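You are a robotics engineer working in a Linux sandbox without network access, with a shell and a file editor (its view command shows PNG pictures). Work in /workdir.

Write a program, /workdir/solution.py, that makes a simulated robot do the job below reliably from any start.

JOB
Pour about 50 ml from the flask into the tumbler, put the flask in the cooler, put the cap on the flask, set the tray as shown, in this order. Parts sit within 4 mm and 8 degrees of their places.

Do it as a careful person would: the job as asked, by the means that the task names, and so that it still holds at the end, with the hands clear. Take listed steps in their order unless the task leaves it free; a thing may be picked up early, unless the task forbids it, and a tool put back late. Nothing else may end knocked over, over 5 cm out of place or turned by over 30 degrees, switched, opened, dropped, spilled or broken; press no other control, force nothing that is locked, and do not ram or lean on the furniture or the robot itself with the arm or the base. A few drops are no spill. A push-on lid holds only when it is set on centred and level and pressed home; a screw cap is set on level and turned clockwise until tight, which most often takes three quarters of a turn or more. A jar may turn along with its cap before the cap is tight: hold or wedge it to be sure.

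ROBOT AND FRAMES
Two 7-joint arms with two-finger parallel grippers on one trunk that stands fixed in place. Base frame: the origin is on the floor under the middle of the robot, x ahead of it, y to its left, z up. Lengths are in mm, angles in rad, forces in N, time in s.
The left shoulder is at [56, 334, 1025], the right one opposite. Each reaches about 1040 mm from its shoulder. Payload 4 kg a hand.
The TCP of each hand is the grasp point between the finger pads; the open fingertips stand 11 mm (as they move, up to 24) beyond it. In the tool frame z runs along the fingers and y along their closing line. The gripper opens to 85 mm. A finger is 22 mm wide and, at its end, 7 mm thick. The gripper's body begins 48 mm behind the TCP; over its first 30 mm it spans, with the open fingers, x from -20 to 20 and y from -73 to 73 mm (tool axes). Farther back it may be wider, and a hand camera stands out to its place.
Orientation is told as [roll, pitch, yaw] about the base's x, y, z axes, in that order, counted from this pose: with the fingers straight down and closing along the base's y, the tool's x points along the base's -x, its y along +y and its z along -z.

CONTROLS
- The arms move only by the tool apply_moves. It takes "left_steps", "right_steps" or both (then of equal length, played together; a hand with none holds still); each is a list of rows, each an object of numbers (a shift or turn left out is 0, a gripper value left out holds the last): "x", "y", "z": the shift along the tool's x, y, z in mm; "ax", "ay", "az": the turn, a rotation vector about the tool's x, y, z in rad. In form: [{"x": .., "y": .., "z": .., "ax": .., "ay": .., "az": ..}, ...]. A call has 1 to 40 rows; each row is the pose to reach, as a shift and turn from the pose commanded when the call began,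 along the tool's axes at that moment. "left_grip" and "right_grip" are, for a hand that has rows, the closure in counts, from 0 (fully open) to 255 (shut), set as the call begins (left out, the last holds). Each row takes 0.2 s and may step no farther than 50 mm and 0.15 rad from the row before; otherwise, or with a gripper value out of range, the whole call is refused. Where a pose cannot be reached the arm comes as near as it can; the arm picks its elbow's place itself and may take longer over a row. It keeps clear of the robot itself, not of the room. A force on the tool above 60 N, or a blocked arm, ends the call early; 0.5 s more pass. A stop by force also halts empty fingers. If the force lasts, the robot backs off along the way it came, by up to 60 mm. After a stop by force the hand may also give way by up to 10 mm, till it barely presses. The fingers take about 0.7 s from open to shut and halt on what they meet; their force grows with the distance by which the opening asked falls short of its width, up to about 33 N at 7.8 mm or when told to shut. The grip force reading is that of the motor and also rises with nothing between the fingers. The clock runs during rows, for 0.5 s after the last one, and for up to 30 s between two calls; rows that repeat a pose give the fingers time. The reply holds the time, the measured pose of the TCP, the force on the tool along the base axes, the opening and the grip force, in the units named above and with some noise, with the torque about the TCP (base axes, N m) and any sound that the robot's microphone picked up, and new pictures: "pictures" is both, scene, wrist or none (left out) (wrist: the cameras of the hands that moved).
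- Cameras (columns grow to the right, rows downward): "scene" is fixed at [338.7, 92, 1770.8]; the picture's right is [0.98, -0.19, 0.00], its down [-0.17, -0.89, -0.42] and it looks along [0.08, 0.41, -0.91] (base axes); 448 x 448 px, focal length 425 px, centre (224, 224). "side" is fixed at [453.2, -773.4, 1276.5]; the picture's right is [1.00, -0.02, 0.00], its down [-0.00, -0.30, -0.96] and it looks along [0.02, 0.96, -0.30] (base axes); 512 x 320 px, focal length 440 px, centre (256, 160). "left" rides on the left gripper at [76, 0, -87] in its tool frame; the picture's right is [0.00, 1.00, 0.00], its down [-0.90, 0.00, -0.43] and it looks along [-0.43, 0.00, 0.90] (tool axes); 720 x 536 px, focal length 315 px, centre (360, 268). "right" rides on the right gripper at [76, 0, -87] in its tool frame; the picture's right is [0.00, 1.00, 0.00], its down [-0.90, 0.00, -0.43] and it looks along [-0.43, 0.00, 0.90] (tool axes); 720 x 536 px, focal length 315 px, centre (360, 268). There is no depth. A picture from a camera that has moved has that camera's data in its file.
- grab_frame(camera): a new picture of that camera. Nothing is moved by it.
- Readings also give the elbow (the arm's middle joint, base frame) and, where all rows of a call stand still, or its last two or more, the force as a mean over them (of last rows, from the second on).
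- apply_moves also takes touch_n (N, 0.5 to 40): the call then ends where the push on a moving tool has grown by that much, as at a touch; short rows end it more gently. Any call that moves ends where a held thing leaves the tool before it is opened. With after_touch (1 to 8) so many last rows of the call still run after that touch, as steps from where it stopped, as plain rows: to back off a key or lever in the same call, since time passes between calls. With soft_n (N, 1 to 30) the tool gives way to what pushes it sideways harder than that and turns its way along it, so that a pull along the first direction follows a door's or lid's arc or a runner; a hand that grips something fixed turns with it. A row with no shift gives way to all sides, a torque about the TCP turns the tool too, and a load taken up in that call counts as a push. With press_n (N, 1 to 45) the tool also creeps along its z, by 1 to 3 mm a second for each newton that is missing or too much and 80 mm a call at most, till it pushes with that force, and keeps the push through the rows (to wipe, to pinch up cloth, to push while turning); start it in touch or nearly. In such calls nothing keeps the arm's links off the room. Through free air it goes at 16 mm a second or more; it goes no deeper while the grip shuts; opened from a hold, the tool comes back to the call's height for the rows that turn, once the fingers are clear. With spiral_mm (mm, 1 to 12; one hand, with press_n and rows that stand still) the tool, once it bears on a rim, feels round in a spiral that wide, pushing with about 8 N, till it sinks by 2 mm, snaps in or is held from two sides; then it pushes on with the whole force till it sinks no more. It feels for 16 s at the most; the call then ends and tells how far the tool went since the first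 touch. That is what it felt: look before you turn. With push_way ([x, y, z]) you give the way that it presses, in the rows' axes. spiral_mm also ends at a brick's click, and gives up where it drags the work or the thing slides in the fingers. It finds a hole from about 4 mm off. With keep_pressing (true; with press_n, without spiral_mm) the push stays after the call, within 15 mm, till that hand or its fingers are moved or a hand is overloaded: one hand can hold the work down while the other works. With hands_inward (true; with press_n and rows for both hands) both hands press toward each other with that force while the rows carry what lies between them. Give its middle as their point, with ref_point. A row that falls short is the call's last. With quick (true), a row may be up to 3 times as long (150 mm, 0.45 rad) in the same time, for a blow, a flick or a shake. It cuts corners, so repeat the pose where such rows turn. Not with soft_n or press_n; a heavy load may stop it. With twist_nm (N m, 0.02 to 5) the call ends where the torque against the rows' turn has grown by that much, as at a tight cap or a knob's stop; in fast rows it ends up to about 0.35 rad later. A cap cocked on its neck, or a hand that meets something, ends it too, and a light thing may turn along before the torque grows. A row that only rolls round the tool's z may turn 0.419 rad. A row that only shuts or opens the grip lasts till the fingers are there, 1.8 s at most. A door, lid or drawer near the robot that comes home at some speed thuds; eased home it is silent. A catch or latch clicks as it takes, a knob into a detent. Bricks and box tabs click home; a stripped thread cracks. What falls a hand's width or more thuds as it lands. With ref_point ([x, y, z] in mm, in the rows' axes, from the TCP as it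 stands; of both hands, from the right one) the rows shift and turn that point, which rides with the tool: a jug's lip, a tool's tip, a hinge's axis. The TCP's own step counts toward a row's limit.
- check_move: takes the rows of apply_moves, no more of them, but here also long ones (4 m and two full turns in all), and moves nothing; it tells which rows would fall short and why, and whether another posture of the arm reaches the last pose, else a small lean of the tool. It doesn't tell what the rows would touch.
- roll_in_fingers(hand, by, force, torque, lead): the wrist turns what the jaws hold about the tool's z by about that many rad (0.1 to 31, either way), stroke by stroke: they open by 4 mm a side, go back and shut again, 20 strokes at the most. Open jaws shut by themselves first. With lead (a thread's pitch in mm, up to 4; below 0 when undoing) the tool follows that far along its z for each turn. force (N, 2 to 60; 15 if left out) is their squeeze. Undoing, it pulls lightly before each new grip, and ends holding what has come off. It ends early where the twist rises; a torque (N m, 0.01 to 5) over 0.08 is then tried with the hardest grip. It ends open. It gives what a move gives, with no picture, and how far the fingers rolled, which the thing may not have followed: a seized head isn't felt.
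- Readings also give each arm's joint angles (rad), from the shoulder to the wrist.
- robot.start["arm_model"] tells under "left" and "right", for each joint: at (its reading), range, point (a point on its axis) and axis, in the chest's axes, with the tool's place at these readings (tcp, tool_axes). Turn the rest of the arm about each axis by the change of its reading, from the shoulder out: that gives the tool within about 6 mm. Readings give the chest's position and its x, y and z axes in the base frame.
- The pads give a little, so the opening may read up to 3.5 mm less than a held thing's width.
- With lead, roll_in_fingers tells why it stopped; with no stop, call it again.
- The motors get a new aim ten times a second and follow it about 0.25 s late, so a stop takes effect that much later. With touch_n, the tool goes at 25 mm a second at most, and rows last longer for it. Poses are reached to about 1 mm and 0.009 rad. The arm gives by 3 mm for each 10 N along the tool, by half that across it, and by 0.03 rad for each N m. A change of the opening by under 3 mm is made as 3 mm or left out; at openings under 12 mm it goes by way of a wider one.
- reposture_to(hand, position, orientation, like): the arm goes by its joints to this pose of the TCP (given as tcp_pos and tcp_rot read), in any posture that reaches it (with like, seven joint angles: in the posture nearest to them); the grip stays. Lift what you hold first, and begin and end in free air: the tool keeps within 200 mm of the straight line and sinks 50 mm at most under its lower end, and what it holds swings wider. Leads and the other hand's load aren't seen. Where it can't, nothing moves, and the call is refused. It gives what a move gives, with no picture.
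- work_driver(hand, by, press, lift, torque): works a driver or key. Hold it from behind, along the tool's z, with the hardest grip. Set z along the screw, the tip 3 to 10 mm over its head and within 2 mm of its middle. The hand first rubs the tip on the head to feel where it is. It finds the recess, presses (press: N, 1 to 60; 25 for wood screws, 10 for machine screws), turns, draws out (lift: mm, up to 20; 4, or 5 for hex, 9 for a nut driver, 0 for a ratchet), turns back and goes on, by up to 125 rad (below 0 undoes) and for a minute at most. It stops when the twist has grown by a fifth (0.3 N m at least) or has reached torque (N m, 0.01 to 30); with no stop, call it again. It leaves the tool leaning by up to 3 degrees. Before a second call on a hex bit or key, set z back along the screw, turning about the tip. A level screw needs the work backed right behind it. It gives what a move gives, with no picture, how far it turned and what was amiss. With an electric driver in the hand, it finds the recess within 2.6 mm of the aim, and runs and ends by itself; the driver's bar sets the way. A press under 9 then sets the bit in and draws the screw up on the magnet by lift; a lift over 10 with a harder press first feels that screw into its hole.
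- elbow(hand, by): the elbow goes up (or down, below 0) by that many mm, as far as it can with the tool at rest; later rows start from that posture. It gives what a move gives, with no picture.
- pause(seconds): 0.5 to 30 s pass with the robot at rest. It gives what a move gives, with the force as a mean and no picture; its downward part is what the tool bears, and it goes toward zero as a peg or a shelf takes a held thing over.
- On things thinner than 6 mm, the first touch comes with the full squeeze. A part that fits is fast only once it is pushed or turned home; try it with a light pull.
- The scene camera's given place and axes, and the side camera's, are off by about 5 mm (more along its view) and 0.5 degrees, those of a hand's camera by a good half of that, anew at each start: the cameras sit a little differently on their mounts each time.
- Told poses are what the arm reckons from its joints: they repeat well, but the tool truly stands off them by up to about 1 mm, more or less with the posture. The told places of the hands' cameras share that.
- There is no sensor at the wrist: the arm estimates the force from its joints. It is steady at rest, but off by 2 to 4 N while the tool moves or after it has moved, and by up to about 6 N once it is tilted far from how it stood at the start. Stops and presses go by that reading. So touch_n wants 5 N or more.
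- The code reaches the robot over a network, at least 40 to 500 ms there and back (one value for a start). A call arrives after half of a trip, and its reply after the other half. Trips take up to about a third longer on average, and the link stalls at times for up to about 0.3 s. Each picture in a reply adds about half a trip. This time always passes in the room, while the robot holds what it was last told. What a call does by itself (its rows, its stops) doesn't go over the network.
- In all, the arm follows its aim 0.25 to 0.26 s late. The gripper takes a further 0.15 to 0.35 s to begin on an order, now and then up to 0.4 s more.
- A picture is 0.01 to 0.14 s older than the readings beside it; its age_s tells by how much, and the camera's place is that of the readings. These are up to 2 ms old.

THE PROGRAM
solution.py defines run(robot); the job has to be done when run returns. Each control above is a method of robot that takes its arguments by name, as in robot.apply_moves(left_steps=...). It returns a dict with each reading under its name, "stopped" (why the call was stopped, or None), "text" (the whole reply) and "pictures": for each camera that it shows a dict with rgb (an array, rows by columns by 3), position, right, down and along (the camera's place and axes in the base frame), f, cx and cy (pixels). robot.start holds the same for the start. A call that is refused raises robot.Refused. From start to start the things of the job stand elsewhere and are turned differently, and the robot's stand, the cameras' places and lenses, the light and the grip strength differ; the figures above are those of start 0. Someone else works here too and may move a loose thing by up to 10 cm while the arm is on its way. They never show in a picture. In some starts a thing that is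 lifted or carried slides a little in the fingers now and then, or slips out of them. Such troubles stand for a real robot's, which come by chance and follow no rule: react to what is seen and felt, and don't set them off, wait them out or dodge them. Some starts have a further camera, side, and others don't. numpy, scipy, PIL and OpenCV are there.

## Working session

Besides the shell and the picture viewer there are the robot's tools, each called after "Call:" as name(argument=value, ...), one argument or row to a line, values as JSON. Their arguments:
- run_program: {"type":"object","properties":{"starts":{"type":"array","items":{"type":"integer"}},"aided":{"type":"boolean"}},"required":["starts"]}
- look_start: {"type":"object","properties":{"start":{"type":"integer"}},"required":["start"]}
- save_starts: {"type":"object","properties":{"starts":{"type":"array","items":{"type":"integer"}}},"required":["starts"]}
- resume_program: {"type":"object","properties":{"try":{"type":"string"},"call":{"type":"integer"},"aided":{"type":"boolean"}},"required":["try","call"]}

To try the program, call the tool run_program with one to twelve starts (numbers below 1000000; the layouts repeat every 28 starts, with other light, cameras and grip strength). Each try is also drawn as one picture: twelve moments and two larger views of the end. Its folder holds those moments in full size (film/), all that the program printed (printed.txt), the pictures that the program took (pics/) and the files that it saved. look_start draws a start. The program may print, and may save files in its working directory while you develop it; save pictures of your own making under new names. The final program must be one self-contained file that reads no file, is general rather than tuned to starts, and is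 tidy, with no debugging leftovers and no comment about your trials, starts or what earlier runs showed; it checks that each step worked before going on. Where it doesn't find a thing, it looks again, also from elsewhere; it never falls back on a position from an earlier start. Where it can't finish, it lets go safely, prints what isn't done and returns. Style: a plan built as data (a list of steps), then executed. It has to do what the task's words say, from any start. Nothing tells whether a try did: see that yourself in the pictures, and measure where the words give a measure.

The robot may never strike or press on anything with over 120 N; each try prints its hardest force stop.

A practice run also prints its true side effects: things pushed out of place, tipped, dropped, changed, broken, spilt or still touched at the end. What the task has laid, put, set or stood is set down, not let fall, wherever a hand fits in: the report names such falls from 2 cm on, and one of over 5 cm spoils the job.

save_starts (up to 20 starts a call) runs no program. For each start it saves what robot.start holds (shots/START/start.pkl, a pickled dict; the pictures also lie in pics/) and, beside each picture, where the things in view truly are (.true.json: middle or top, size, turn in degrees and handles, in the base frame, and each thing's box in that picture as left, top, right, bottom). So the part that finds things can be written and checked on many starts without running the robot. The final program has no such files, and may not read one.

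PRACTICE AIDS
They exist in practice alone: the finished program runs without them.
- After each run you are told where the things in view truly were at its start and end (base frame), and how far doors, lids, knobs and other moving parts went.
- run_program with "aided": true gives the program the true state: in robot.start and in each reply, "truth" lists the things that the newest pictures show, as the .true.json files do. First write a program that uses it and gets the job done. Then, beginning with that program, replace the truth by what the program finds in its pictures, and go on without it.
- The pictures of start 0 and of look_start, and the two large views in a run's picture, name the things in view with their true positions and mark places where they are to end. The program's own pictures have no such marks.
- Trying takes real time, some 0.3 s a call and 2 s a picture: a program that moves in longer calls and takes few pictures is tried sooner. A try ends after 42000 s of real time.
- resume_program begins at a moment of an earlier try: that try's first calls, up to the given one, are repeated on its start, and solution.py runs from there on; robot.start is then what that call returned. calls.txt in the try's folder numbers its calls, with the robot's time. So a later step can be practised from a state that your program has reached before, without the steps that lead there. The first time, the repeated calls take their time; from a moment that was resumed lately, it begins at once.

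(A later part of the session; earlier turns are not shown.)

```bash
cd /workdir; cat src/g_job.py
```

```text
# ---------------------------------------------------------------- handling the things

class Put(NamedTuple):
    """A thing goes to `at` on the tray, on an earlier step's thing or on the table, past a rim that high, with that much play.

    One that stands `proud` of its place when set in is then pressed home.
    """
    name: str
    kind: str
    on: str
    at: tuple
    rim: float
    play: float
    proud: float = 0.0

    @property
    def approach(self):
        """How high above its place the thing arrives; on the way to the table it clears whatever is low."""
        return 85.0 if self.on == "table" else self.rim + SLIDE + 6


class Grip(NamedTuple):
    """How a kind of thing is held: its width, and how high above its foot the fingertips are.

    One that lies on its side is held by one of its pinches, each a height and a width.
    The hand arrives higher by `hover` where a taller thing stands in the same block.
    """
    width: float
    tip: float
    pinches: tuple = ()
    leans: tuple = (0.0, 0.2, 0.35, 0.5, 0.7, 0.9, 1.1)
    rolls: tuple = (0.0,)
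    faces: int = 0
    hover: float = 0.0


GRIPS = {"flask": Grip(50.0, 56.5, (), (0.785, 0.65, 0.92), faces=4), "cap": Grip(36.8, 4.0, ((11, 36.8),)),
         "saucer": Grip(57.4, 7.0, ((12, 57.4),)), "cup": Grip(53.5, 48.0), "tumbler": Grip(53.2, 48.0),
         "pot": Grip(57.0, 14.0, ((26, 57.0),)), "lid": Grip(17.2, 15.0, ((25, 17.2), (10, 57.2))),
         "picks": Grip(27.0, 20.0, ((30, 27.0),)), "stirrer": Grip(12.2, 87.0, ((97, 12.2), (72, 6.5), (55, 6.5)), hover=65.0),
         "handle": Grip(20.6, 154.0, ((165, 20.6),), (0.0, 0.2, 0.35), (-0.3, 0.3), 2)}
# Where a thing is tried while it lands on its seat's rim, in units of the seat's play.
PROBES = [side * radius * np.array([np.cos(a), np.sin(a), 0])
          for radius, count in ((0, 1), (1.1, 3), (0, 1), (2.2, 4), (3.4, 1), (0, 1))
          for a in np.arange(count) * np.pi / count for side in (1, -1)]
# How far a held thing may have slid down unseen.
SLIDE = 15.0


def headroom(body):
    """How far the hand has to back off from its grasp to be clear of the thing."""
    return body.height - GRIPS[body.kind].tip + 14


def fits(held, opening):
    """Whether shut fingers stand as far apart as they do on that thing."""
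    return abs(opening - held.span + 1.5) < min(4, held.span / 2)


def headings(kind, pose):
    faces = GRIPS[kind].faces
    return yaw_of(pose) + np.pi / 2 + np.arange(faces or 24) * 2 * np.pi / (faces or 24)


def grasp_pose(kind, pose, heading, lean, roll):
    grip, base = GRIPS[kind], pose @ upright(0, 0, 0, -yaw_of(pose))
    if kind == "handle":
        hand = base @ hand_pose((0, 0, 165), heading, 0.0, roll) @ frame(rot=(0, lean, 0))
        return hand @ frame((0, 0, 165 - grip.tip - fingertip(grip.width)))
    height = grip.tip + fingertip(grip.width) * np.cos(lean) + 11 * np.sin(lean)
    return base @ hand_pose((0, 0, height), heading, lean)


def grasps(body):
    """Yield (cost, width, poses of the hand) for the ways to hold a thing: from its top, or across it as it lies."""
    grip, tilt = GRIPS[body.kind], tilt_of(body.pose)
    for lean, roll in itertools.product(grip.leans, grip.rolls) if tilt < 1.0 else ():
        yield (1.2 * abs(lean - grip.leans[0]), grip.width,
               [grasp_pose(body.kind, body.pose, heading, lean, roll) for heading in headings(body.kind, body.pose)])
    axis = body.pose[:3, 1 if body.kind == "handle" else 2]
    for (height, width), inset, lean, roll, side in itertools.product(
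            grip.pinches if tilt > 0.3 else (), (9, 6, 3.5, 2.2), np.arange(-5, 6) * 0.17, (0, 0.2, -0.2), (1, -1)):
        hand = hand_pose(apply(body.pose, (0, 0, height)), np.arctan2(*(side * axis)[1::-1]), lean)
        hand = turned(hand, axis * roll, hand[:3, 3]) @ frame((np.sign(lean) * (11 - inset), 0, inset - fingertip(width)))
        yield (9 - inset) / 6 + abs(roll) + abs(width - grip.width) / 10, width, [hand]


def gripped(body, hand, width):
    """The body in the tool frame, once the pads have centred it and lie flat on it."""
    pose = inverse(hand) @ (upright(*body.pos, heading_of(hand)) if body.kind == "flask" else body.pose)
    pinch = apply(pose, (0, 0, GRIPS[body.kind].tip + 11))
    if body.kind == "handle":
        pose = turned(pose, np.cross(pose[:3, 1], unit(pose[:3, 1] * (1, 0, 1))), pinch)
    return Body(body.kind, body.parts, shifted(pose, (0, -pinch[1], 0)), width)


def seating_pose(held, place, heading):
    """The hand's pose, about that way round, that stands the held thing upright on the place."""
    yaw = heading - heading_of(inverse(held.pose))
    faces = GRIPS[held.kind].faces
    if faces:
        yaw = yaw_of(place) + np.round((yaw - yaw_of(place)) * faces / (2 * np.pi)) * 2 * np.pi / faces
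    return upright(*place[:3, 3], yaw) @ inverse(held.pose)


def hidden_share(points, pose, bodies):
    """How much of the points the bodies hide from the hand's camera."""
    return np.any([body.hides(points, apply(pose, CAMERA), 2.0) for body in bodies], axis=0).mean()


class Handler(Scene):
    """Picking up, setting down and pressing home."""

    def ranked(self, arm, options, points, obstacles, sights):
        """Yield the options, each a list of poses, as (cost, poses): those with least strain, crowding and hiding first."""
        waiting = sorted(((max(map(arm.strain, poses)) + 0.1 * abs(arm.twist(poses[0])), poses) for poses in options),
                         key=first)
        costed = []
        for effort, poses in [option for option in waiting if option[0] < np.inf] + [(99.0, None)]:
            costed.sort(key=first)
            while costed and costed[0][0] <= effort:
                yield costed.pop(0)
            if poses:
                shaft = [raised(poses[0], height) for height in range(50, 180, 25)]
                cost = effort + crowding(poses + shaft, points, obstacles) if clearance(poses, points, ()) > 0.5 else np.inf
                if cost < np.inf:
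                    costed.append((cost + 2 * sum(hidden_share(sights, pose, obstacles) for pose in poses[:2]), poses))

    def cheapest(self, *arguments):
        return next(self.ranked(*arguments), (np.inf, None))

    def plan_seating(self, arm, held, step, *without):
        place = self.place(step)
        poses = (seating_pose(held, place, heading) for heading in headings(held.kind, place))
        return self.cheapest(arm, [[raised(pose, step.rim + 5), pose, raised(pose, step.approach + 14)] for pose in poses],
                             arm.bulk(held.span + 8), self.obstacles(*without),
                             apply(raised(place, step.rim + 3), held.skin(20.0)))

    def plan_grasp(self, body, later_cost):
        """The arm, the width, the grasp and the pose above it that suit both the taking and what follows best, if any."""
        rise, best = headroom(body) + GRIPS[body.kind].hover * stands(body), (np.inf, None)
        for (cost, width, poses), arm in itertools.product(sorted(grasps(body), key=first), self.workers):
            if cost < best[0]:
                taking, poses = self.cheapest(arm, [[pose, raised(pose, rise), raised(pose, rise / 2)] for pose in poses],
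                                              arm.bulk(width + 12), self.obstacles(body), apply(body.pose, body.skin(20.0)))
                cost += taking
            if cost < best[0]:
                best = min(best, (cost + later_cost(arm, gripped(body, poses[0], width)), (arm, width, *poses[:2])),
                           key=first)
        return best[1]

    def check_hold(self, arm):
        if not fits(arm.held, arm.opening):
            raise Trouble(f"the {arm.held.kind} is not in the fingers")

    def watch(self, arm, over_tray=False):
        """A picture, and by it where the held thing sits in the fingers now: as it was taken, or slid and turned."""
        self.check_hold(arm)
        view = arm.view()
        hand = view.hand.pose
        body = arm.held.at(hand @ arm.held.pose)
        if over_tray:
            self.refit_tray(view, body)
        pinch = apply(body.pose, (0, 0, min(GRIPS[body.kind].tip + 15, (GRIPS[body.kind].tip + body.height) / 2)))
        across = unit(np.cross(hand[:3, 1], body.pose[:3, 2]))
        axes = np.c_[across, np.cross(body.pose[:3, 2], across), body.pose[:3, 2]]
        if body.kind == "flask":
            body = track_flask(body, view, axes, pinch)
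        else:
            steady, slid = arm.doubt * np.array([0.6, 0.4, 0.3, 0.006, 0.012, 0.006]), (1.5, 0.5, 4, 0.012, 0.05, 0.012)
            choices = [(0.3, body)]
            for start, sigma, reach, handicap in ((hand @ arm.taken, steady, 2.0 * arm.doubt, 0.0), (body.pose, slid, 9.0, 0.12),
                                                  (shifted(body.pose, -10 * axes[:, 2]), slid, 9.0, 0.27)):
                found, backing = fit(body.at(start), [view], sigma, (), axes, pinch, reach)
                choices.append((backing - handicap, found))
            body = max(choices, key=first)[1]
        arm.held.pose = inverse(hand) @ body.pose
        return view

    def take(self, kind, later_cost):
        """Pick up the loose thing of that kind that is nearest to the tray; gives the arm."""
        for attempt in range(5):
            body, least = self.nearest(kind), 0.38 - 0.05 * attempt
            plan = self.plan_grasp(body, functools.partial(later_cost, body))
            if not plan:
                raise Trouble(f"no hand can get at the {kind}")
            (arm, width, grasp, above), planned = plan, body.pose
            self.go(arm, above, width + 12, [grasp])
            if not self.confirm(body, [arm.view()], 8.0, least):
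                self.find_again(body)
            elif gap(planned, body.pose) < 4:
                grasp = body.pose @ inverse(planned) @ grasp
                arm.move(raised(grasp, above[2, 3] - grasp[2, 3]))
                if arm.move(grasp, 5.0, touch_n=8) and self.close_on(arm, body, width, least):
                    return arm
                arm.rise(above[2, 3] - arm.aim[2, 3])
                if not stands(body):
                    self.find_again(body)
        raise Trouble(f"the {kind} could not be grasped")

    def close_on(self, arm, body, width, least):
        """Grip the thing if it is still between the fingers, and lift it clear."""
        expected = body.pose
        if body.kind != "flask" and not (self.confirm(body, [arm.view()], least=least) and gap(expected, body.pose) < 3):
            return False
        held = gripped(body, arm.pose, width)
        arm.grip(0.0)
        if not fits(held, arm.opening):
            arm.grip(width + 12)
            return False
        self.loose.remove(body)
        arm.held, arm.taken, arm.pickup, arm.doubt = held, held.pose, arm.pose, 1.0 if stands(body) else 2.5
        self.source = body.pose if stands(body) else self.source
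        low = clearance([raised(body.pose, 18)], body.skin(), self.things()) > 8
        arm.rise(18 if low else 45, 8.0)
        self.watch(arm)
        return True

    def place(self, step):
        base = {"tray": self.tray, "table": self.table, **self.seated}[step.on]
        return upright(*base.pos, yaw_of(base.pose)) @ upright(*step.at)

    def standing_off(self, arm, step):
        """How far the held thing's foot is above its place."""
        return apply(arm.pose, arm.held.pos)[2] - self.place(step)[2, 3]

    def seat(self, arm, step):
        """Lower the held thing into its seat; where it lands on the rim, look again and try a little aside."""
        poses = self.plan_seating(arm, arm.held, step)[1]
        if poses is None:
            raise Trouble(f"the {step.kind} cannot be brought to its place")
        heading = heading_of(poses[0])

        def over(height, probe=(0, 0, 0)):
            aside = apply(upright(0, 0, 0, heading), probe) * step.play
            return raised(seating_pose(arm.held, shifted(self.place(step), aside), heading), height)

        self.go(arm, over(step.approach), then=[over(0)])
        self.watch(arm, step.on != "table")
        arm.move(over(self.standing_off(arm, step)), 5.0)
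        if not arm.move(over(step.rim + 4), 3.0, touch_n=6):
            arm.rise(5, 5.0)
        highest = step.rim
        well_in = 0.7 * min(step.rim, 27) if step.rim > 10 and not step.proud else 0.0
        for probe in PROBES:
            self.watch(arm, step.on != "table")
            arm.move(over(self.standing_off(arm, step), probe), 5.0)
            arm.state["sounds"] = ""
            arm.move(over(-8.0, probe), 1.5, touch_n=6)
            height = self.standing_off(arm, step)
            if height > step.proud + 2 and not -4 < height - highest < 2:
                arm.move(over(-8.0, probe), 1.5, touch_n=11)
            self.watch(arm)
            height = self.standing_off(arm, step)
            highest = np.clip(height, highest, step.rim + 8)
            if height < max(highest - step.rim + min(step.proud + 3, (step.proud + step.rim) / 2), well_in):
                return
            arm.rise(max(highest - height, min(step.rim, SLIDE)) + 3, 5.0)
        raise Trouble(f"the {step.kind} does not go into its seat")

    def release(self, arm):
        """Let go and rise clear; gives the thing as it was left."""
        held, arm.held = arm.held, None
        body = held.at(arm.pose @ held.pose)
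        arm.grip(held.span + 8)
        away = UP if abs(arm.aim[2, 1]) < 0.5 else -arm.aim[:3, 2]
        arm.move(shifted(arm.aim, away * headroom(body)))
        return body

    def fetch(self, step):
        """The arm that holds the step's thing, after picking it up if need be."""
        return self.holder() or self.take(step.kind, lambda body, arm, held: self.plan_seating(arm, held, step, body)[0])

    def put(self, step):
        if step.name not in self.seated:
            arm = self.fetch(step)
            self.seat(arm, step)
            body = self.release(arm)
            self.seated[step.name] = body.at(upright(*self.place(step)[:3, 3] + UP * step.proud, yaw_of(body.pose)))
        body = self.seated[step.name]
        arm = min(self.workers, key=lambda arm: gap(arm.pose, body.pose))
        if not (self.press(arm, step) if step.proud else self.inspect(arm, step)):
            self.loose.append(self.seated.pop(step.name))
            raise Trouble(f"the {step.kind} does not sit in its place")

    def inspect(self, arm, step):
        """Whether a picture, from where the hand is or else from another place, shows the step's thing in its place."""
        body = self.seated[step.name]
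        least, limit = (0.3, 7.0) if body.height > 100 else (0.5, 3.5)
        for picture in (arm.view, lambda: self.look(body.middle, 260)):
            view = picture()
            self.refit_tray(view)
            if self.confirm(body, [view], least=least):
                return np.linalg.norm(body.middle - body.at(self.place(step)).middle) < limit
        return False

    def set_aside(self, kind, pose):
        """Stand a thing of that kind at a pose off the tray."""
        at = inverse(self.table.pose) @ pose
        step = Put("", kind, "table", (*at[:3, 3], yaw_of(at)), 27 if kind in ("stirrer", "handle") else 6, 0.8)
        arm = self.fetch(step)
        self.seat(arm, step)
        body = self.release(arm)
        self.loose.append(body.at(upright(*body.pos, yaw_of(body.pose))))

    def lay_back(self, arm):
        """Lower the held thing to where it was taken, as it lay there, and let go."""
        self.go(arm, raised(arm.pickup, 45), then=[arm.pickup])
        arm.move(raised(arm.pickup, -3), 3.0, touch_n=6)
        arm.shunned.append(arm.pickup)
        self.loose.append(self.release(arm))

    def free_spots(self, body):
        """(cost, pose) for the spots on the table where the body would stand clear of the other things."""
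        spots = [self.table.pose @ upright(x, y, 0) for x in range(-400, 401, 25) for y in range(-175, 131, 25)]
        rooms = [clearance([raised(spot, 3)], body.skin(), self.things(body), 40, False) for spot in spots]
        return [(1 - room / 40 + gap(spot, body.pose) / 1000, spot) for room, spot in zip(rooms, spots) if room > 15]

    def press(self, arm, step):
        """Press the thing down with the tips of the shut fingers, harder each time; tells whether it snapped home.

        A thing that is not met at its height lies askew or elsewhere, and is not pressed.
        """
        body = self.seated[step.name]
        top = apply(body.pose, (0, 0, body.height))
        for lean in (0.0, 0.15, 0.3, 0.45, 0.6):
            tip = frame((10 if lean else 0, 0, -fingertip(0)))
            options = [[hand_pose(top + UP * height, heading, lean) @ tip for height in (0, 12)]
                       for heading in heading_of(arm.pose) + np.arange(24) * np.pi / 12]
            cost, poses = self.cheapest(arm, options, arm.bulk(0), self.obstacles(body), top[None])
            if cost < 0.7 + lean:
                break
        if poses is None:
            raise Trouble(f"the {step.kind} cannot be pressed")
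        arm.grip(0.0)
        self.go(arm, poses[1], then=poses[:1])
        met = not arm.move(raised(poses[0], -8), 2.0, touch_n=6) and arm.pose[2, 3] < poses[0][2, 3] + 2
        for force in (15, 25, 35, 45) if met else ():
            arm.play([arm.aim] * 8, press_n=force, push_way=(-UP @ arm.aim[:3, :3]).tolist())
            if "snap" in arm.state["sounds"] or gap(arm.pose, poses[0]) > 9:
                break
        arm.rise(40, 10.0)
        arm.grip(60.0)
        home = "snap" in arm.state["sounds"]
        if home:
            body.pose[2, 3] = self.place(step)[2, 3]
        return home

    def empty_hand(self):
        """Stand a held thing where it stood or on a free spot, or else lay it back; find one that has left the fingers."""
        arm = self.holder()
        free = [] if arm.held.kind in dict(IN_BLOCK) else sorted(self.free_spots(arm.held.at(self.source)), key=first)
        for spot in [self.source, self.source] + [spot for _, spot in free[:12:3]]:
            if not fits(arm.held, arm.opening):
                lost, arm.held = arm.held, None
                arm.grip(0.0)
                arm.rise(60)
                return self.find_fallen(lost.kind, arm.pose[:3, 3])
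            with contextlib.suppress(Trouble):
                self.set_aside(arm.held.kind, spot)
            if not arm.held:
                return None
        return self.lay_back(arm)

    def recover(self):
        """After a trouble: empty the hand, and see where everything is now."""
        if self.holder():
            self.empty_hand()
        self.review()

    def withdraw(self):
        """Stand down what is held, and take the empty hands away."""
            if self.holder():
                self.empty_hand()
        for arm in self.arms:
            if arm.held:
                print(f"The {arm.held.kind} stays in the {arm.name} hand: it could not be stood down safely.")
            elif gap(arm.pose, arm.home) > 20:
                    self.rest(arm)
```

```bash
cd /workdir; cat src/f_scene.py src/z_plan.py
```

```text
# ---------------------------------------------------------------- keeping track of the things

# What stands on the table besides the block, the easiest to tell first.
LOOSE = ("cup", "pot", "cap", "lid", "saucer", "saucer", "tumbler", "flask", "picks")
# What stands in the block, and where.
IN_BLOCK = (("handle", (-18, 0, 5)), ("stirrer", (22, -24, 5)), ("stirrer", (22, 24, 5)))


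def stands(body):
    """Whether a loose thing is upright on the table or in the block."""
    return tilt_of(body.pose) < 0.07 and body.pos[2] < TABLE + (7 if body.kind in dict(IN_BLOCK) else 2.5)


class Scene:
    """Where everything is, and the looking that keeps this true."""

    def __init__(self, robot):
        self.robot = robot
        state = dict(robot.start, sounds="")
        self.arms = [Arm(robot, state, name) for name in ("left", "right")]
        self.workers = self.arms
        self.tray = self.table = self.leaflet = self.room = None
        self.loose, self.seated = [], {}
        self.level = self.juice = 0.0
        self.source = None

    def things(self, *without):
        bodies = [self.tray, self.leaflet, *self.loose, *self.seated.values()]
        return [body for body in bodies if body and body not in without]

    def nearest(self, kind):
        """The loose thing of that kind that is nearest to the tray."""
        if not any(body.kind == kind for body in self.loose):
            self.find_fallen(kind, self.tray.pos)
        return min((body for body in self.loose if body.kind == kind), key=lambda body: gap(body.pose, self.tray.pose))

    def arm_for(self, spot):
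        return min(self.workers, key=lambda arm: np.linalg.norm(arm.shoulder - spot))

    def obstacles(self, *without):
        return self.things(*without) + [self.room]

    def go(self, arm, goal, opening=None, then=()):
        """Take the hand, and what it holds, to the goal on a clear way, such that it can go on through `then`."""
        for other in self.arms:
            if other is not arm and gap(other.pose, other.home) > 20:
                self.rest(other)
        if arm.wound and not arm.held:
            self.rest(arm)
        self.travel(arm, goal, opening, then)

    def travel(self, arm, goal, opening=None, then=()):
        arm.lift_elbow()
        points = arm.bulk(max(arm.opening, opening or 0), arm.held)
        routes = arm.routes(goal, points, self.obstacles(), apply(self.tray.pose, (0, -150, 0)))
        legs = next((legs for legs in routes if arm.can_follow([*sum(legs, []), goal, *then])), None)
        if legs is None:
            arm.shunned += [goal, *then]
            raise NoWay("there is no clear way for the hand")
        pace = (30.0, 0.1, 2) if arm.held else (45.0, 0.13, 1)
        reply = arm.follow(legs, *pace, opening=opening)
        if reply["stopped"] or stride(arm.pose, goal, 8, 0.04) > 1:
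            raise Trouble(f"the hand did not arrive ({reply['stopped'] or 'out of reach'})")

    def rest(self, arm):
        """Raise an empty hand till its way home is clear, and take it there."""
        for _ in range(6):
            poses = [arm.pose_at(joints) for joints in arm.way_home(0.05)]
            if arm.pose[2, 3] > TABLE + 200 and clearance(poses, arm.bulk(), self.obstacles(), 40) >= 40:
                with contextlib.suppress(Trouble):
                    return arm.go_home()
            else:
                higher = raised(arm.aim, max(60, TABLE + 210 - arm.aim[2, 3]))
                self.travel(arm, arm.within_reach(shifted(higher, -30 * self.tray.pose[:3, 1])))
        raise Trouble("there is no clear way home for the hand")

    def holder(self):
        return next((arm for arm in self.arms if arm.held), None)

    def look(self, spot, distance, heading=None, arms=None, slant=0.2):
        """A picture of the spot from about that far, from another place than where the hand is; only with empty hands."""
        if self.holder():
            raise Trouble("there is no looking round with a thing in the hand")
        choices = [(cost + gap(arm.pose, pose) / 1500 + 3 * (gap(arm.pose, pose) < 45), arm, pose)
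                   for arm in arms or self.workers for cost, pose in arm.vantages(spot, distance, heading, slant)]
        free = (choice for choice in sorted(choices, key=first)
                if clearance(choice[2:], choice[1].bulk(85), self.obstacles()) >= 14)
        for _, arm, pose in itertools.islice(free, 6):
            with contextlib.suppress(NoWay):
                self.go(arm, pose, 85.0)
                return arm.view()
        raise Trouble("there is no free place to look from")

    def look_round(self, spot, distance):
        """Pictures of the spot from above and from three sides."""
        arm = self.arm_for(spot)
        own = np.arctan2(*(spot - arm.shoulder)[1::-1])
        return [self.look(spot, distance, own + turn, [arm], slant)
                for turn, slant in ((0, 0.0), (1.4, 0.9), (0, 0.9), (-1.4, 0.9))]

    def look_aside(self, arm):
        """Pictures of the table beside the tray, on each side that this arm is the nearest to."""
        ahead = yaw_of(self.tray.pose) + np.pi / 2
        return [self.look(apply(self.tray.pose, (side * 310, y, 0)), 360, ahead + side * turn, [arm])
                for side in (1, -1) if arm is self.arm_for(apply(self.tray.pose, (side * 300, 0, 0)))
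                for y, turn in ((-50, 0.6), (130, -0.6))]

    def spot_tray(self):
        """The tray, roughly: in the scene camera's pictures from before and after the arms go home, else from the hands."""
        camera = Camera()
        views = [View(self.robot.start["pictures"]["scene"], camera)]
        for arm in sorted(self.arms, key=lambda arm: gap(arm.pose, arm.home)):
            arm.go_home()
        views.append(View(self.robot.grab_frame(camera="scene")["pictures"]["scene"], camera))
        for arm, inward in [(None, 0), *itertools.product(self.arms, (0.0, 0.7, 1.3))]:
            if arm:
                swing = -UP * inward * np.sign(arm.shoulder[1])
                lookout = arm.within_reach(turned(turned(arm.home, arm.home[:3, 1] * -0.5, arm.home[:3, 3] + UP * 310),
                                                  swing, arm.shoulder))
                arm.move(lookout, 40)
                views = [arm.view()]
                arm.move(arm.home, 40)
            learn_grey(views)
            merit, tray = max((search("tray", [view], upright(520, 0, TABLE), (330, 700), np.arange(36) * np.pi / 36)[0]
                               for view in views), key=first)
            if merit > 0.42:
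                facing_away = tray.pose[:2, 1] @ tray.pos[:2] > 0
                return tray if facing_away else tray.at(tray.pose @ upright(0, 0, 0, np.pi))
        raise Trouble("the tray is not to be seen")

    def survey(self):
        """Find the tray, calibrate the hands' cameras on it, and find the rest."""
        for arm in self.arms if self.tray else ():
            self.rest(arm)
            arm.camera = Camera()
        self.tray, self.leaflet, self.loose = self.spot_tray(), None, []
        self.room = make("unexplored", self.tray.pose)
        reach = {arm: np.linalg.norm((arm.shoulder - self.tray.pos)[:2]) for arm in self.arms}
        self.workers = [arm for arm in self.arms if reach[arm] <= max(800, min(reach.values()))]
        views = []
        for arm in self.workers:
            own = np.arctan2(*(self.tray.pos - arm.shoulder)[1::-1])
            views += [self.look(self.tray.pos, 320, own + turn, [arm]) for turn in (1.3, 0, -1.3)]
            views += self.look_aside(arm)
        learn_grey(views, apply(self.tray.pose, [(side * x, y, 0) for side in (1, -1)
                                                 for x in range(180, 401, 20) for y in range(-120, 101, 20)]))
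        rough = search("tray", views, self.tray.pose, (40, 40), np.linspace(-0.09, 0.09, 13))[0][1]
        self.tray, backing = calibrate(rough, views)
        if backing < 0.6:
            raise Trouble("the tray does not look as it should")
        turns = np.linspace(-0.28, 0.28, 29)
        self.table = search("table", views, self.tray.pose @ upright(0, 50, 0), (90, 90), turns)[0][1]
        leaflet = search("leaflet", views, self.tray.pose @ upright(0, 140, 0), (130, 70), turns)[0][1]
        self.leaflet = fit(leaflet, views, (4, 4, 0, 0, 0, 0.03), [self.tray], reach=8.0)[0]
        block = self.find("block", views)
        self.loose += [make(kind, block.pose @ upright(*place)) for kind, place in IN_BLOCK]
        for kind in LOOSE:
            self.find(kind, views)
        self.room = make("neighbours", self.table.pose)

    def recognise(self, kind, views, middle, half):
        """Enter the thing among the loose ones if the views show it."""
        found = candidates("juice" if kind == "flask" else kind, views, middle, half, self.things())
        if not found or found[0][1] < 0.33 or found[0][0] + 2 * found[0][1] < 1.35:
            return None
        body = found[0][2]
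        if kind == "flask":
            self.level = body.pos[2] - TABLE
            body = filled_flask(raised(body.pose, -self.level), self.level)
        self.loose.append(body)
        return body

    def find(self, kind, views=(), near=None):
        """Search the views, then new ones from round the place given, then new ones of the whole table."""
        whole = self.table.pose, (445, 210)
        stations = [(apply(self.table.pose, (x, y, 0)), whole)
                    for x, y in ((330, -110), (330, 110), (0, -150), (-330, -110), (-330, 110))]
        if near is not None:
            stations.insert(0, (near, (upright(*near[:2], TABLE), (130, 130))))
        body = views and self.recognise(kind, views, *whole)
        for spot, region in stations:
            if not body:
                views = [self.look(spot, 330, yaw_of(self.table.pose) + np.pi / 2 + turn) for turn in (0.9, 0, -0.9)]
                body = self.recognise(kind, views, *region)
        if not body:
            raise Trouble(f"the {kind} is not to be seen")
        return body

    def find_perched(self, kind, near):
        """The vessel, if it stands about that place on the tray or on a saucer, maybe on a rim."""
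        if (np.abs(unapply(self.tray.pose, near)[:2]) > (145, 90)).any():
            return None
        views = self.look_round(near + UP * 50, 280)
        poses = [upright(*near + by, yaw_of(self.tray.pose))
                 for by in itertools.product((-10, 0, 10), (-10, 0, 10), (FLOOR, FLOOR + 12))]
        body, backing = max((fit(make(kind, pose), views, (5, 5, 2, 0.08, 0.08, 0.05), self.things(),
                                 pivot=apply(pose, (0, 0, 60)), reach=8.0) for pose in poses), key=second)
        if backing < 0.55:
            return None
        self.loose.append(body)
        return body

    def find_fallen(self, kind, near):
        """Look for a thing that may lie any way round: about that place, and then all over the table."""
        if kind not in HUES:
            below = np.array([*near[:2], TABLE])
            return self.find_perched(kind, below) or self.find(kind, near=below)
        spots = [apply(self.table.pose, (x, y, 0)) for x in (-345, -115, 115, 345) for y in (-110, 80)]
        for spot in [near, *sorted(spots, key=lambda spot: np.linalg.norm(spot - near))]:
            views = self.look_round(np.array([*spot[:2], TABLE + 40]), 350)
            merit, rough = fallen(kind, views, spot, self.things())
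            if merit > 0.55:
                self.loose.append(rough)
                views = views[::2] + self.look_round(rough.middle, 260)
                self.loose.remove(rough)
                merit, body = fallen(kind, views, rough.middle, self.things())
                if merit > 0.72:
                    self.loose.append(body)
                    return body
        raise Trouble(f"the {kind} is not to be seen")

    def move_tray(self, pose):
        change = pose @ inverse(self.tray.pose)
        for body in (self.tray, *self.seated.values()):
            body.pose = change @ body.pose

    def refit_tray(self, view, *others):
        """Correct the tray's place, and that of all that sits on it, by a close picture."""
        others = [*self.things(self.tray), *others]
        if len(Trace(view, self.tray, others, 1)) < 40:
            return None
        for reach in (2.5, 9.0):
            sigma = (0.6 * reach, 0.6 * reach, 0.5, 0, 0, 0.0005 * reach ** 2)
            tray, backing = fit(self.tray, [view], sigma, others, reach=reach)
            if backing > 0.5:
                return self.move_tray(tray.pose)
        raise Trouble("the tray is not seen where it was")

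    def confirm(self, body, views, reach=4.0, least=0.38):
        """Correct a resting thing's place by close pictures; tells whether it is there."""
        turn = {"flask": 0.05, "handle": 0.02, "block": 0.02}.get(body.kind, 0)
        tilt = {"stirrer": 0.02, "handle": 0.01}.get(body.kind, 0)
        sigma, pivot = (2.5, 2.5, 0.4, tilt, tilt, turn), body.pos
        if tilt_of(body.pose) > 0.1:
            sigma, pivot = (1.0, 1.0, 0.4, 0.003, 0.003, 0.015), body.middle
        found, backing = fit(body, views, sigma, self.things(body), pivot=pivot, reach=reach)
        if backing > least:
            body.pose = found.pose
        return backing > least

    def find_again(self, body):
        """Look for a loose thing that is no longer where it was; what stood in the block is sought with the block."""
        block = self.nearest("block")
        group = [other for other in self.loose if gap(other.pose, block.pose) < 40 and stands(other)]
        if body in group:
            self.loose = [other for other in self.loose if other not in group]
            change = self.find("block", near=block.pos).pose @ inverse(block.pose)
            for other in group:
                other.pose = change @ other.pose
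            self.loose += [other for other in group if other is not block]
            if body is block or self.confirm(body, [self.look(body.middle, 300, slant=0.6)], least=0.3):
                return
        self.loose.remove(body)
        if stands(body) and body not in group:
            self.find(body.kind, near=body.pos)
        else:
            self.find_fallen(body.kind, body.middle)

    def review(self):
        """Look over the tray and the loose things, and find anew those that have been moved or have fallen."""
        views = [self.look(self.tray.pos, 400, yaw_of(self.tray.pose) + np.pi / 2 + turn) for turn in (0.8, 0, -0.8)]
        if support([Trace(view, self.tray, self.things(self.tray), 3) for view in views]) < 0.5:
            rough = search("tray", views, self.tray.pose, (120, 120), np.linspace(-0.6, 0.6, 41))[0][1]
            tray, backing = fit(rough, views, (6, 6, 0, 0, 0, 0.04), reach=12.0)
            if backing > 0.4:
                self.move_tray(tray.pose)
        views += [view for arm in self.workers for view in self.look_aside(arm)]
        for body in list(self.loose):
            chosen = best_views(body, views, self.things(body), 2)
            if body in self.loose and not self.confirm(body, chosen, least=0.33 if stands(body) else 0.6):
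                self.find_again(body)


# ---------------------------------------------------------------- the plan

class Survey(NamedTuple):
    """The tray, the table and all the things are found."""
    name: str


class Pour(NamedTuple):
    """That many ml go from the flask into the tumbler; the flask stays in the hand for the step `then`."""
    name: str
    ml: float
    then: Put


COOLING = Put("flask in the cooler", "flask", "tray", (*SEATS["cooler"], FLOOR), 32, 2.5)
PLAN = [
    Survey("finding the things"),
    Pour("juice into the tumbler", 50.0, COOLING),
    COOLING,
    Put("cap on the flask", "cap", "flask in the cooler", (0, 0, 124.6), 14, 0.7, 3.5),
    Put("far saucer", "saucer", "tray", (*SEATS["far saucer"], FLOOR), 5, 1.1),
    Put("near saucer", "saucer", "tray", (*SEATS["near saucer"], FLOOR), 5, 1.1),
    Put("cup on the far saucer", "cup", "far saucer", (0, 0, 12), 4, 2.0),
    Put("tumbler on the near saucer", "tumbler", "near saucer", (0, 0, 12), 4, 2.0),
    Put("plum pot", "pot", "tray", (*SEATS["pot"], FLOOR), 5, 1.2),
    Put("lid on the pot", "lid", "plum pot", (0, 0, 31.0), 5.5, 0.7, 3.0),
    Put("toothpick pot", "picks", "tray", (*SEATS["picks"], FLOOR), 12, 0.8),
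    Put("far stirrer", "stirrer", "tray", (*SEATS["far tube"], FLOOR), 28, 0.7),
    Put("near stirrer", "stirrer", "tray", (*SEATS["near tube"], FLOOR), 28, 0.7),
    Put("handle", "handle", "tray", (0, 0, FLOOR), 18, 0.7, 3.5),
]
ACTIONS = {Survey: lambda job, step: job.survey(), Pour: Job.pour, Put: Job.put}
ATTEMPTS = 6


def carry_out(job, step):
    """Do a step; after a trouble plan it another way, or start it afresh from what is seen."""
    afresh = False
    for attempt in range(1, ATTEMPTS + 1):
        try:
            if afresh:
                job.recover()
            return ACTIONS[type(step)](job, step)
        except Exception as trouble:
            if attempt == ATTEMPTS:
                raise
            print(f"{step.name}: {trouble}; trying again")
            afresh = not isinstance(step, Survey) and (not isinstance(trouble, NoWay) or attempt % 2 == 0)


def run(robot):
    job, left = Job(robot), list(PLAN)
    try:
        while left:
            carry_out(job, left[0])
            del left[0]
    except Exception as trouble:
        print(f"Stopped: {trouble}. Not done: {', '.join(step.name for step in left)}.")
    job.withdraw()
```

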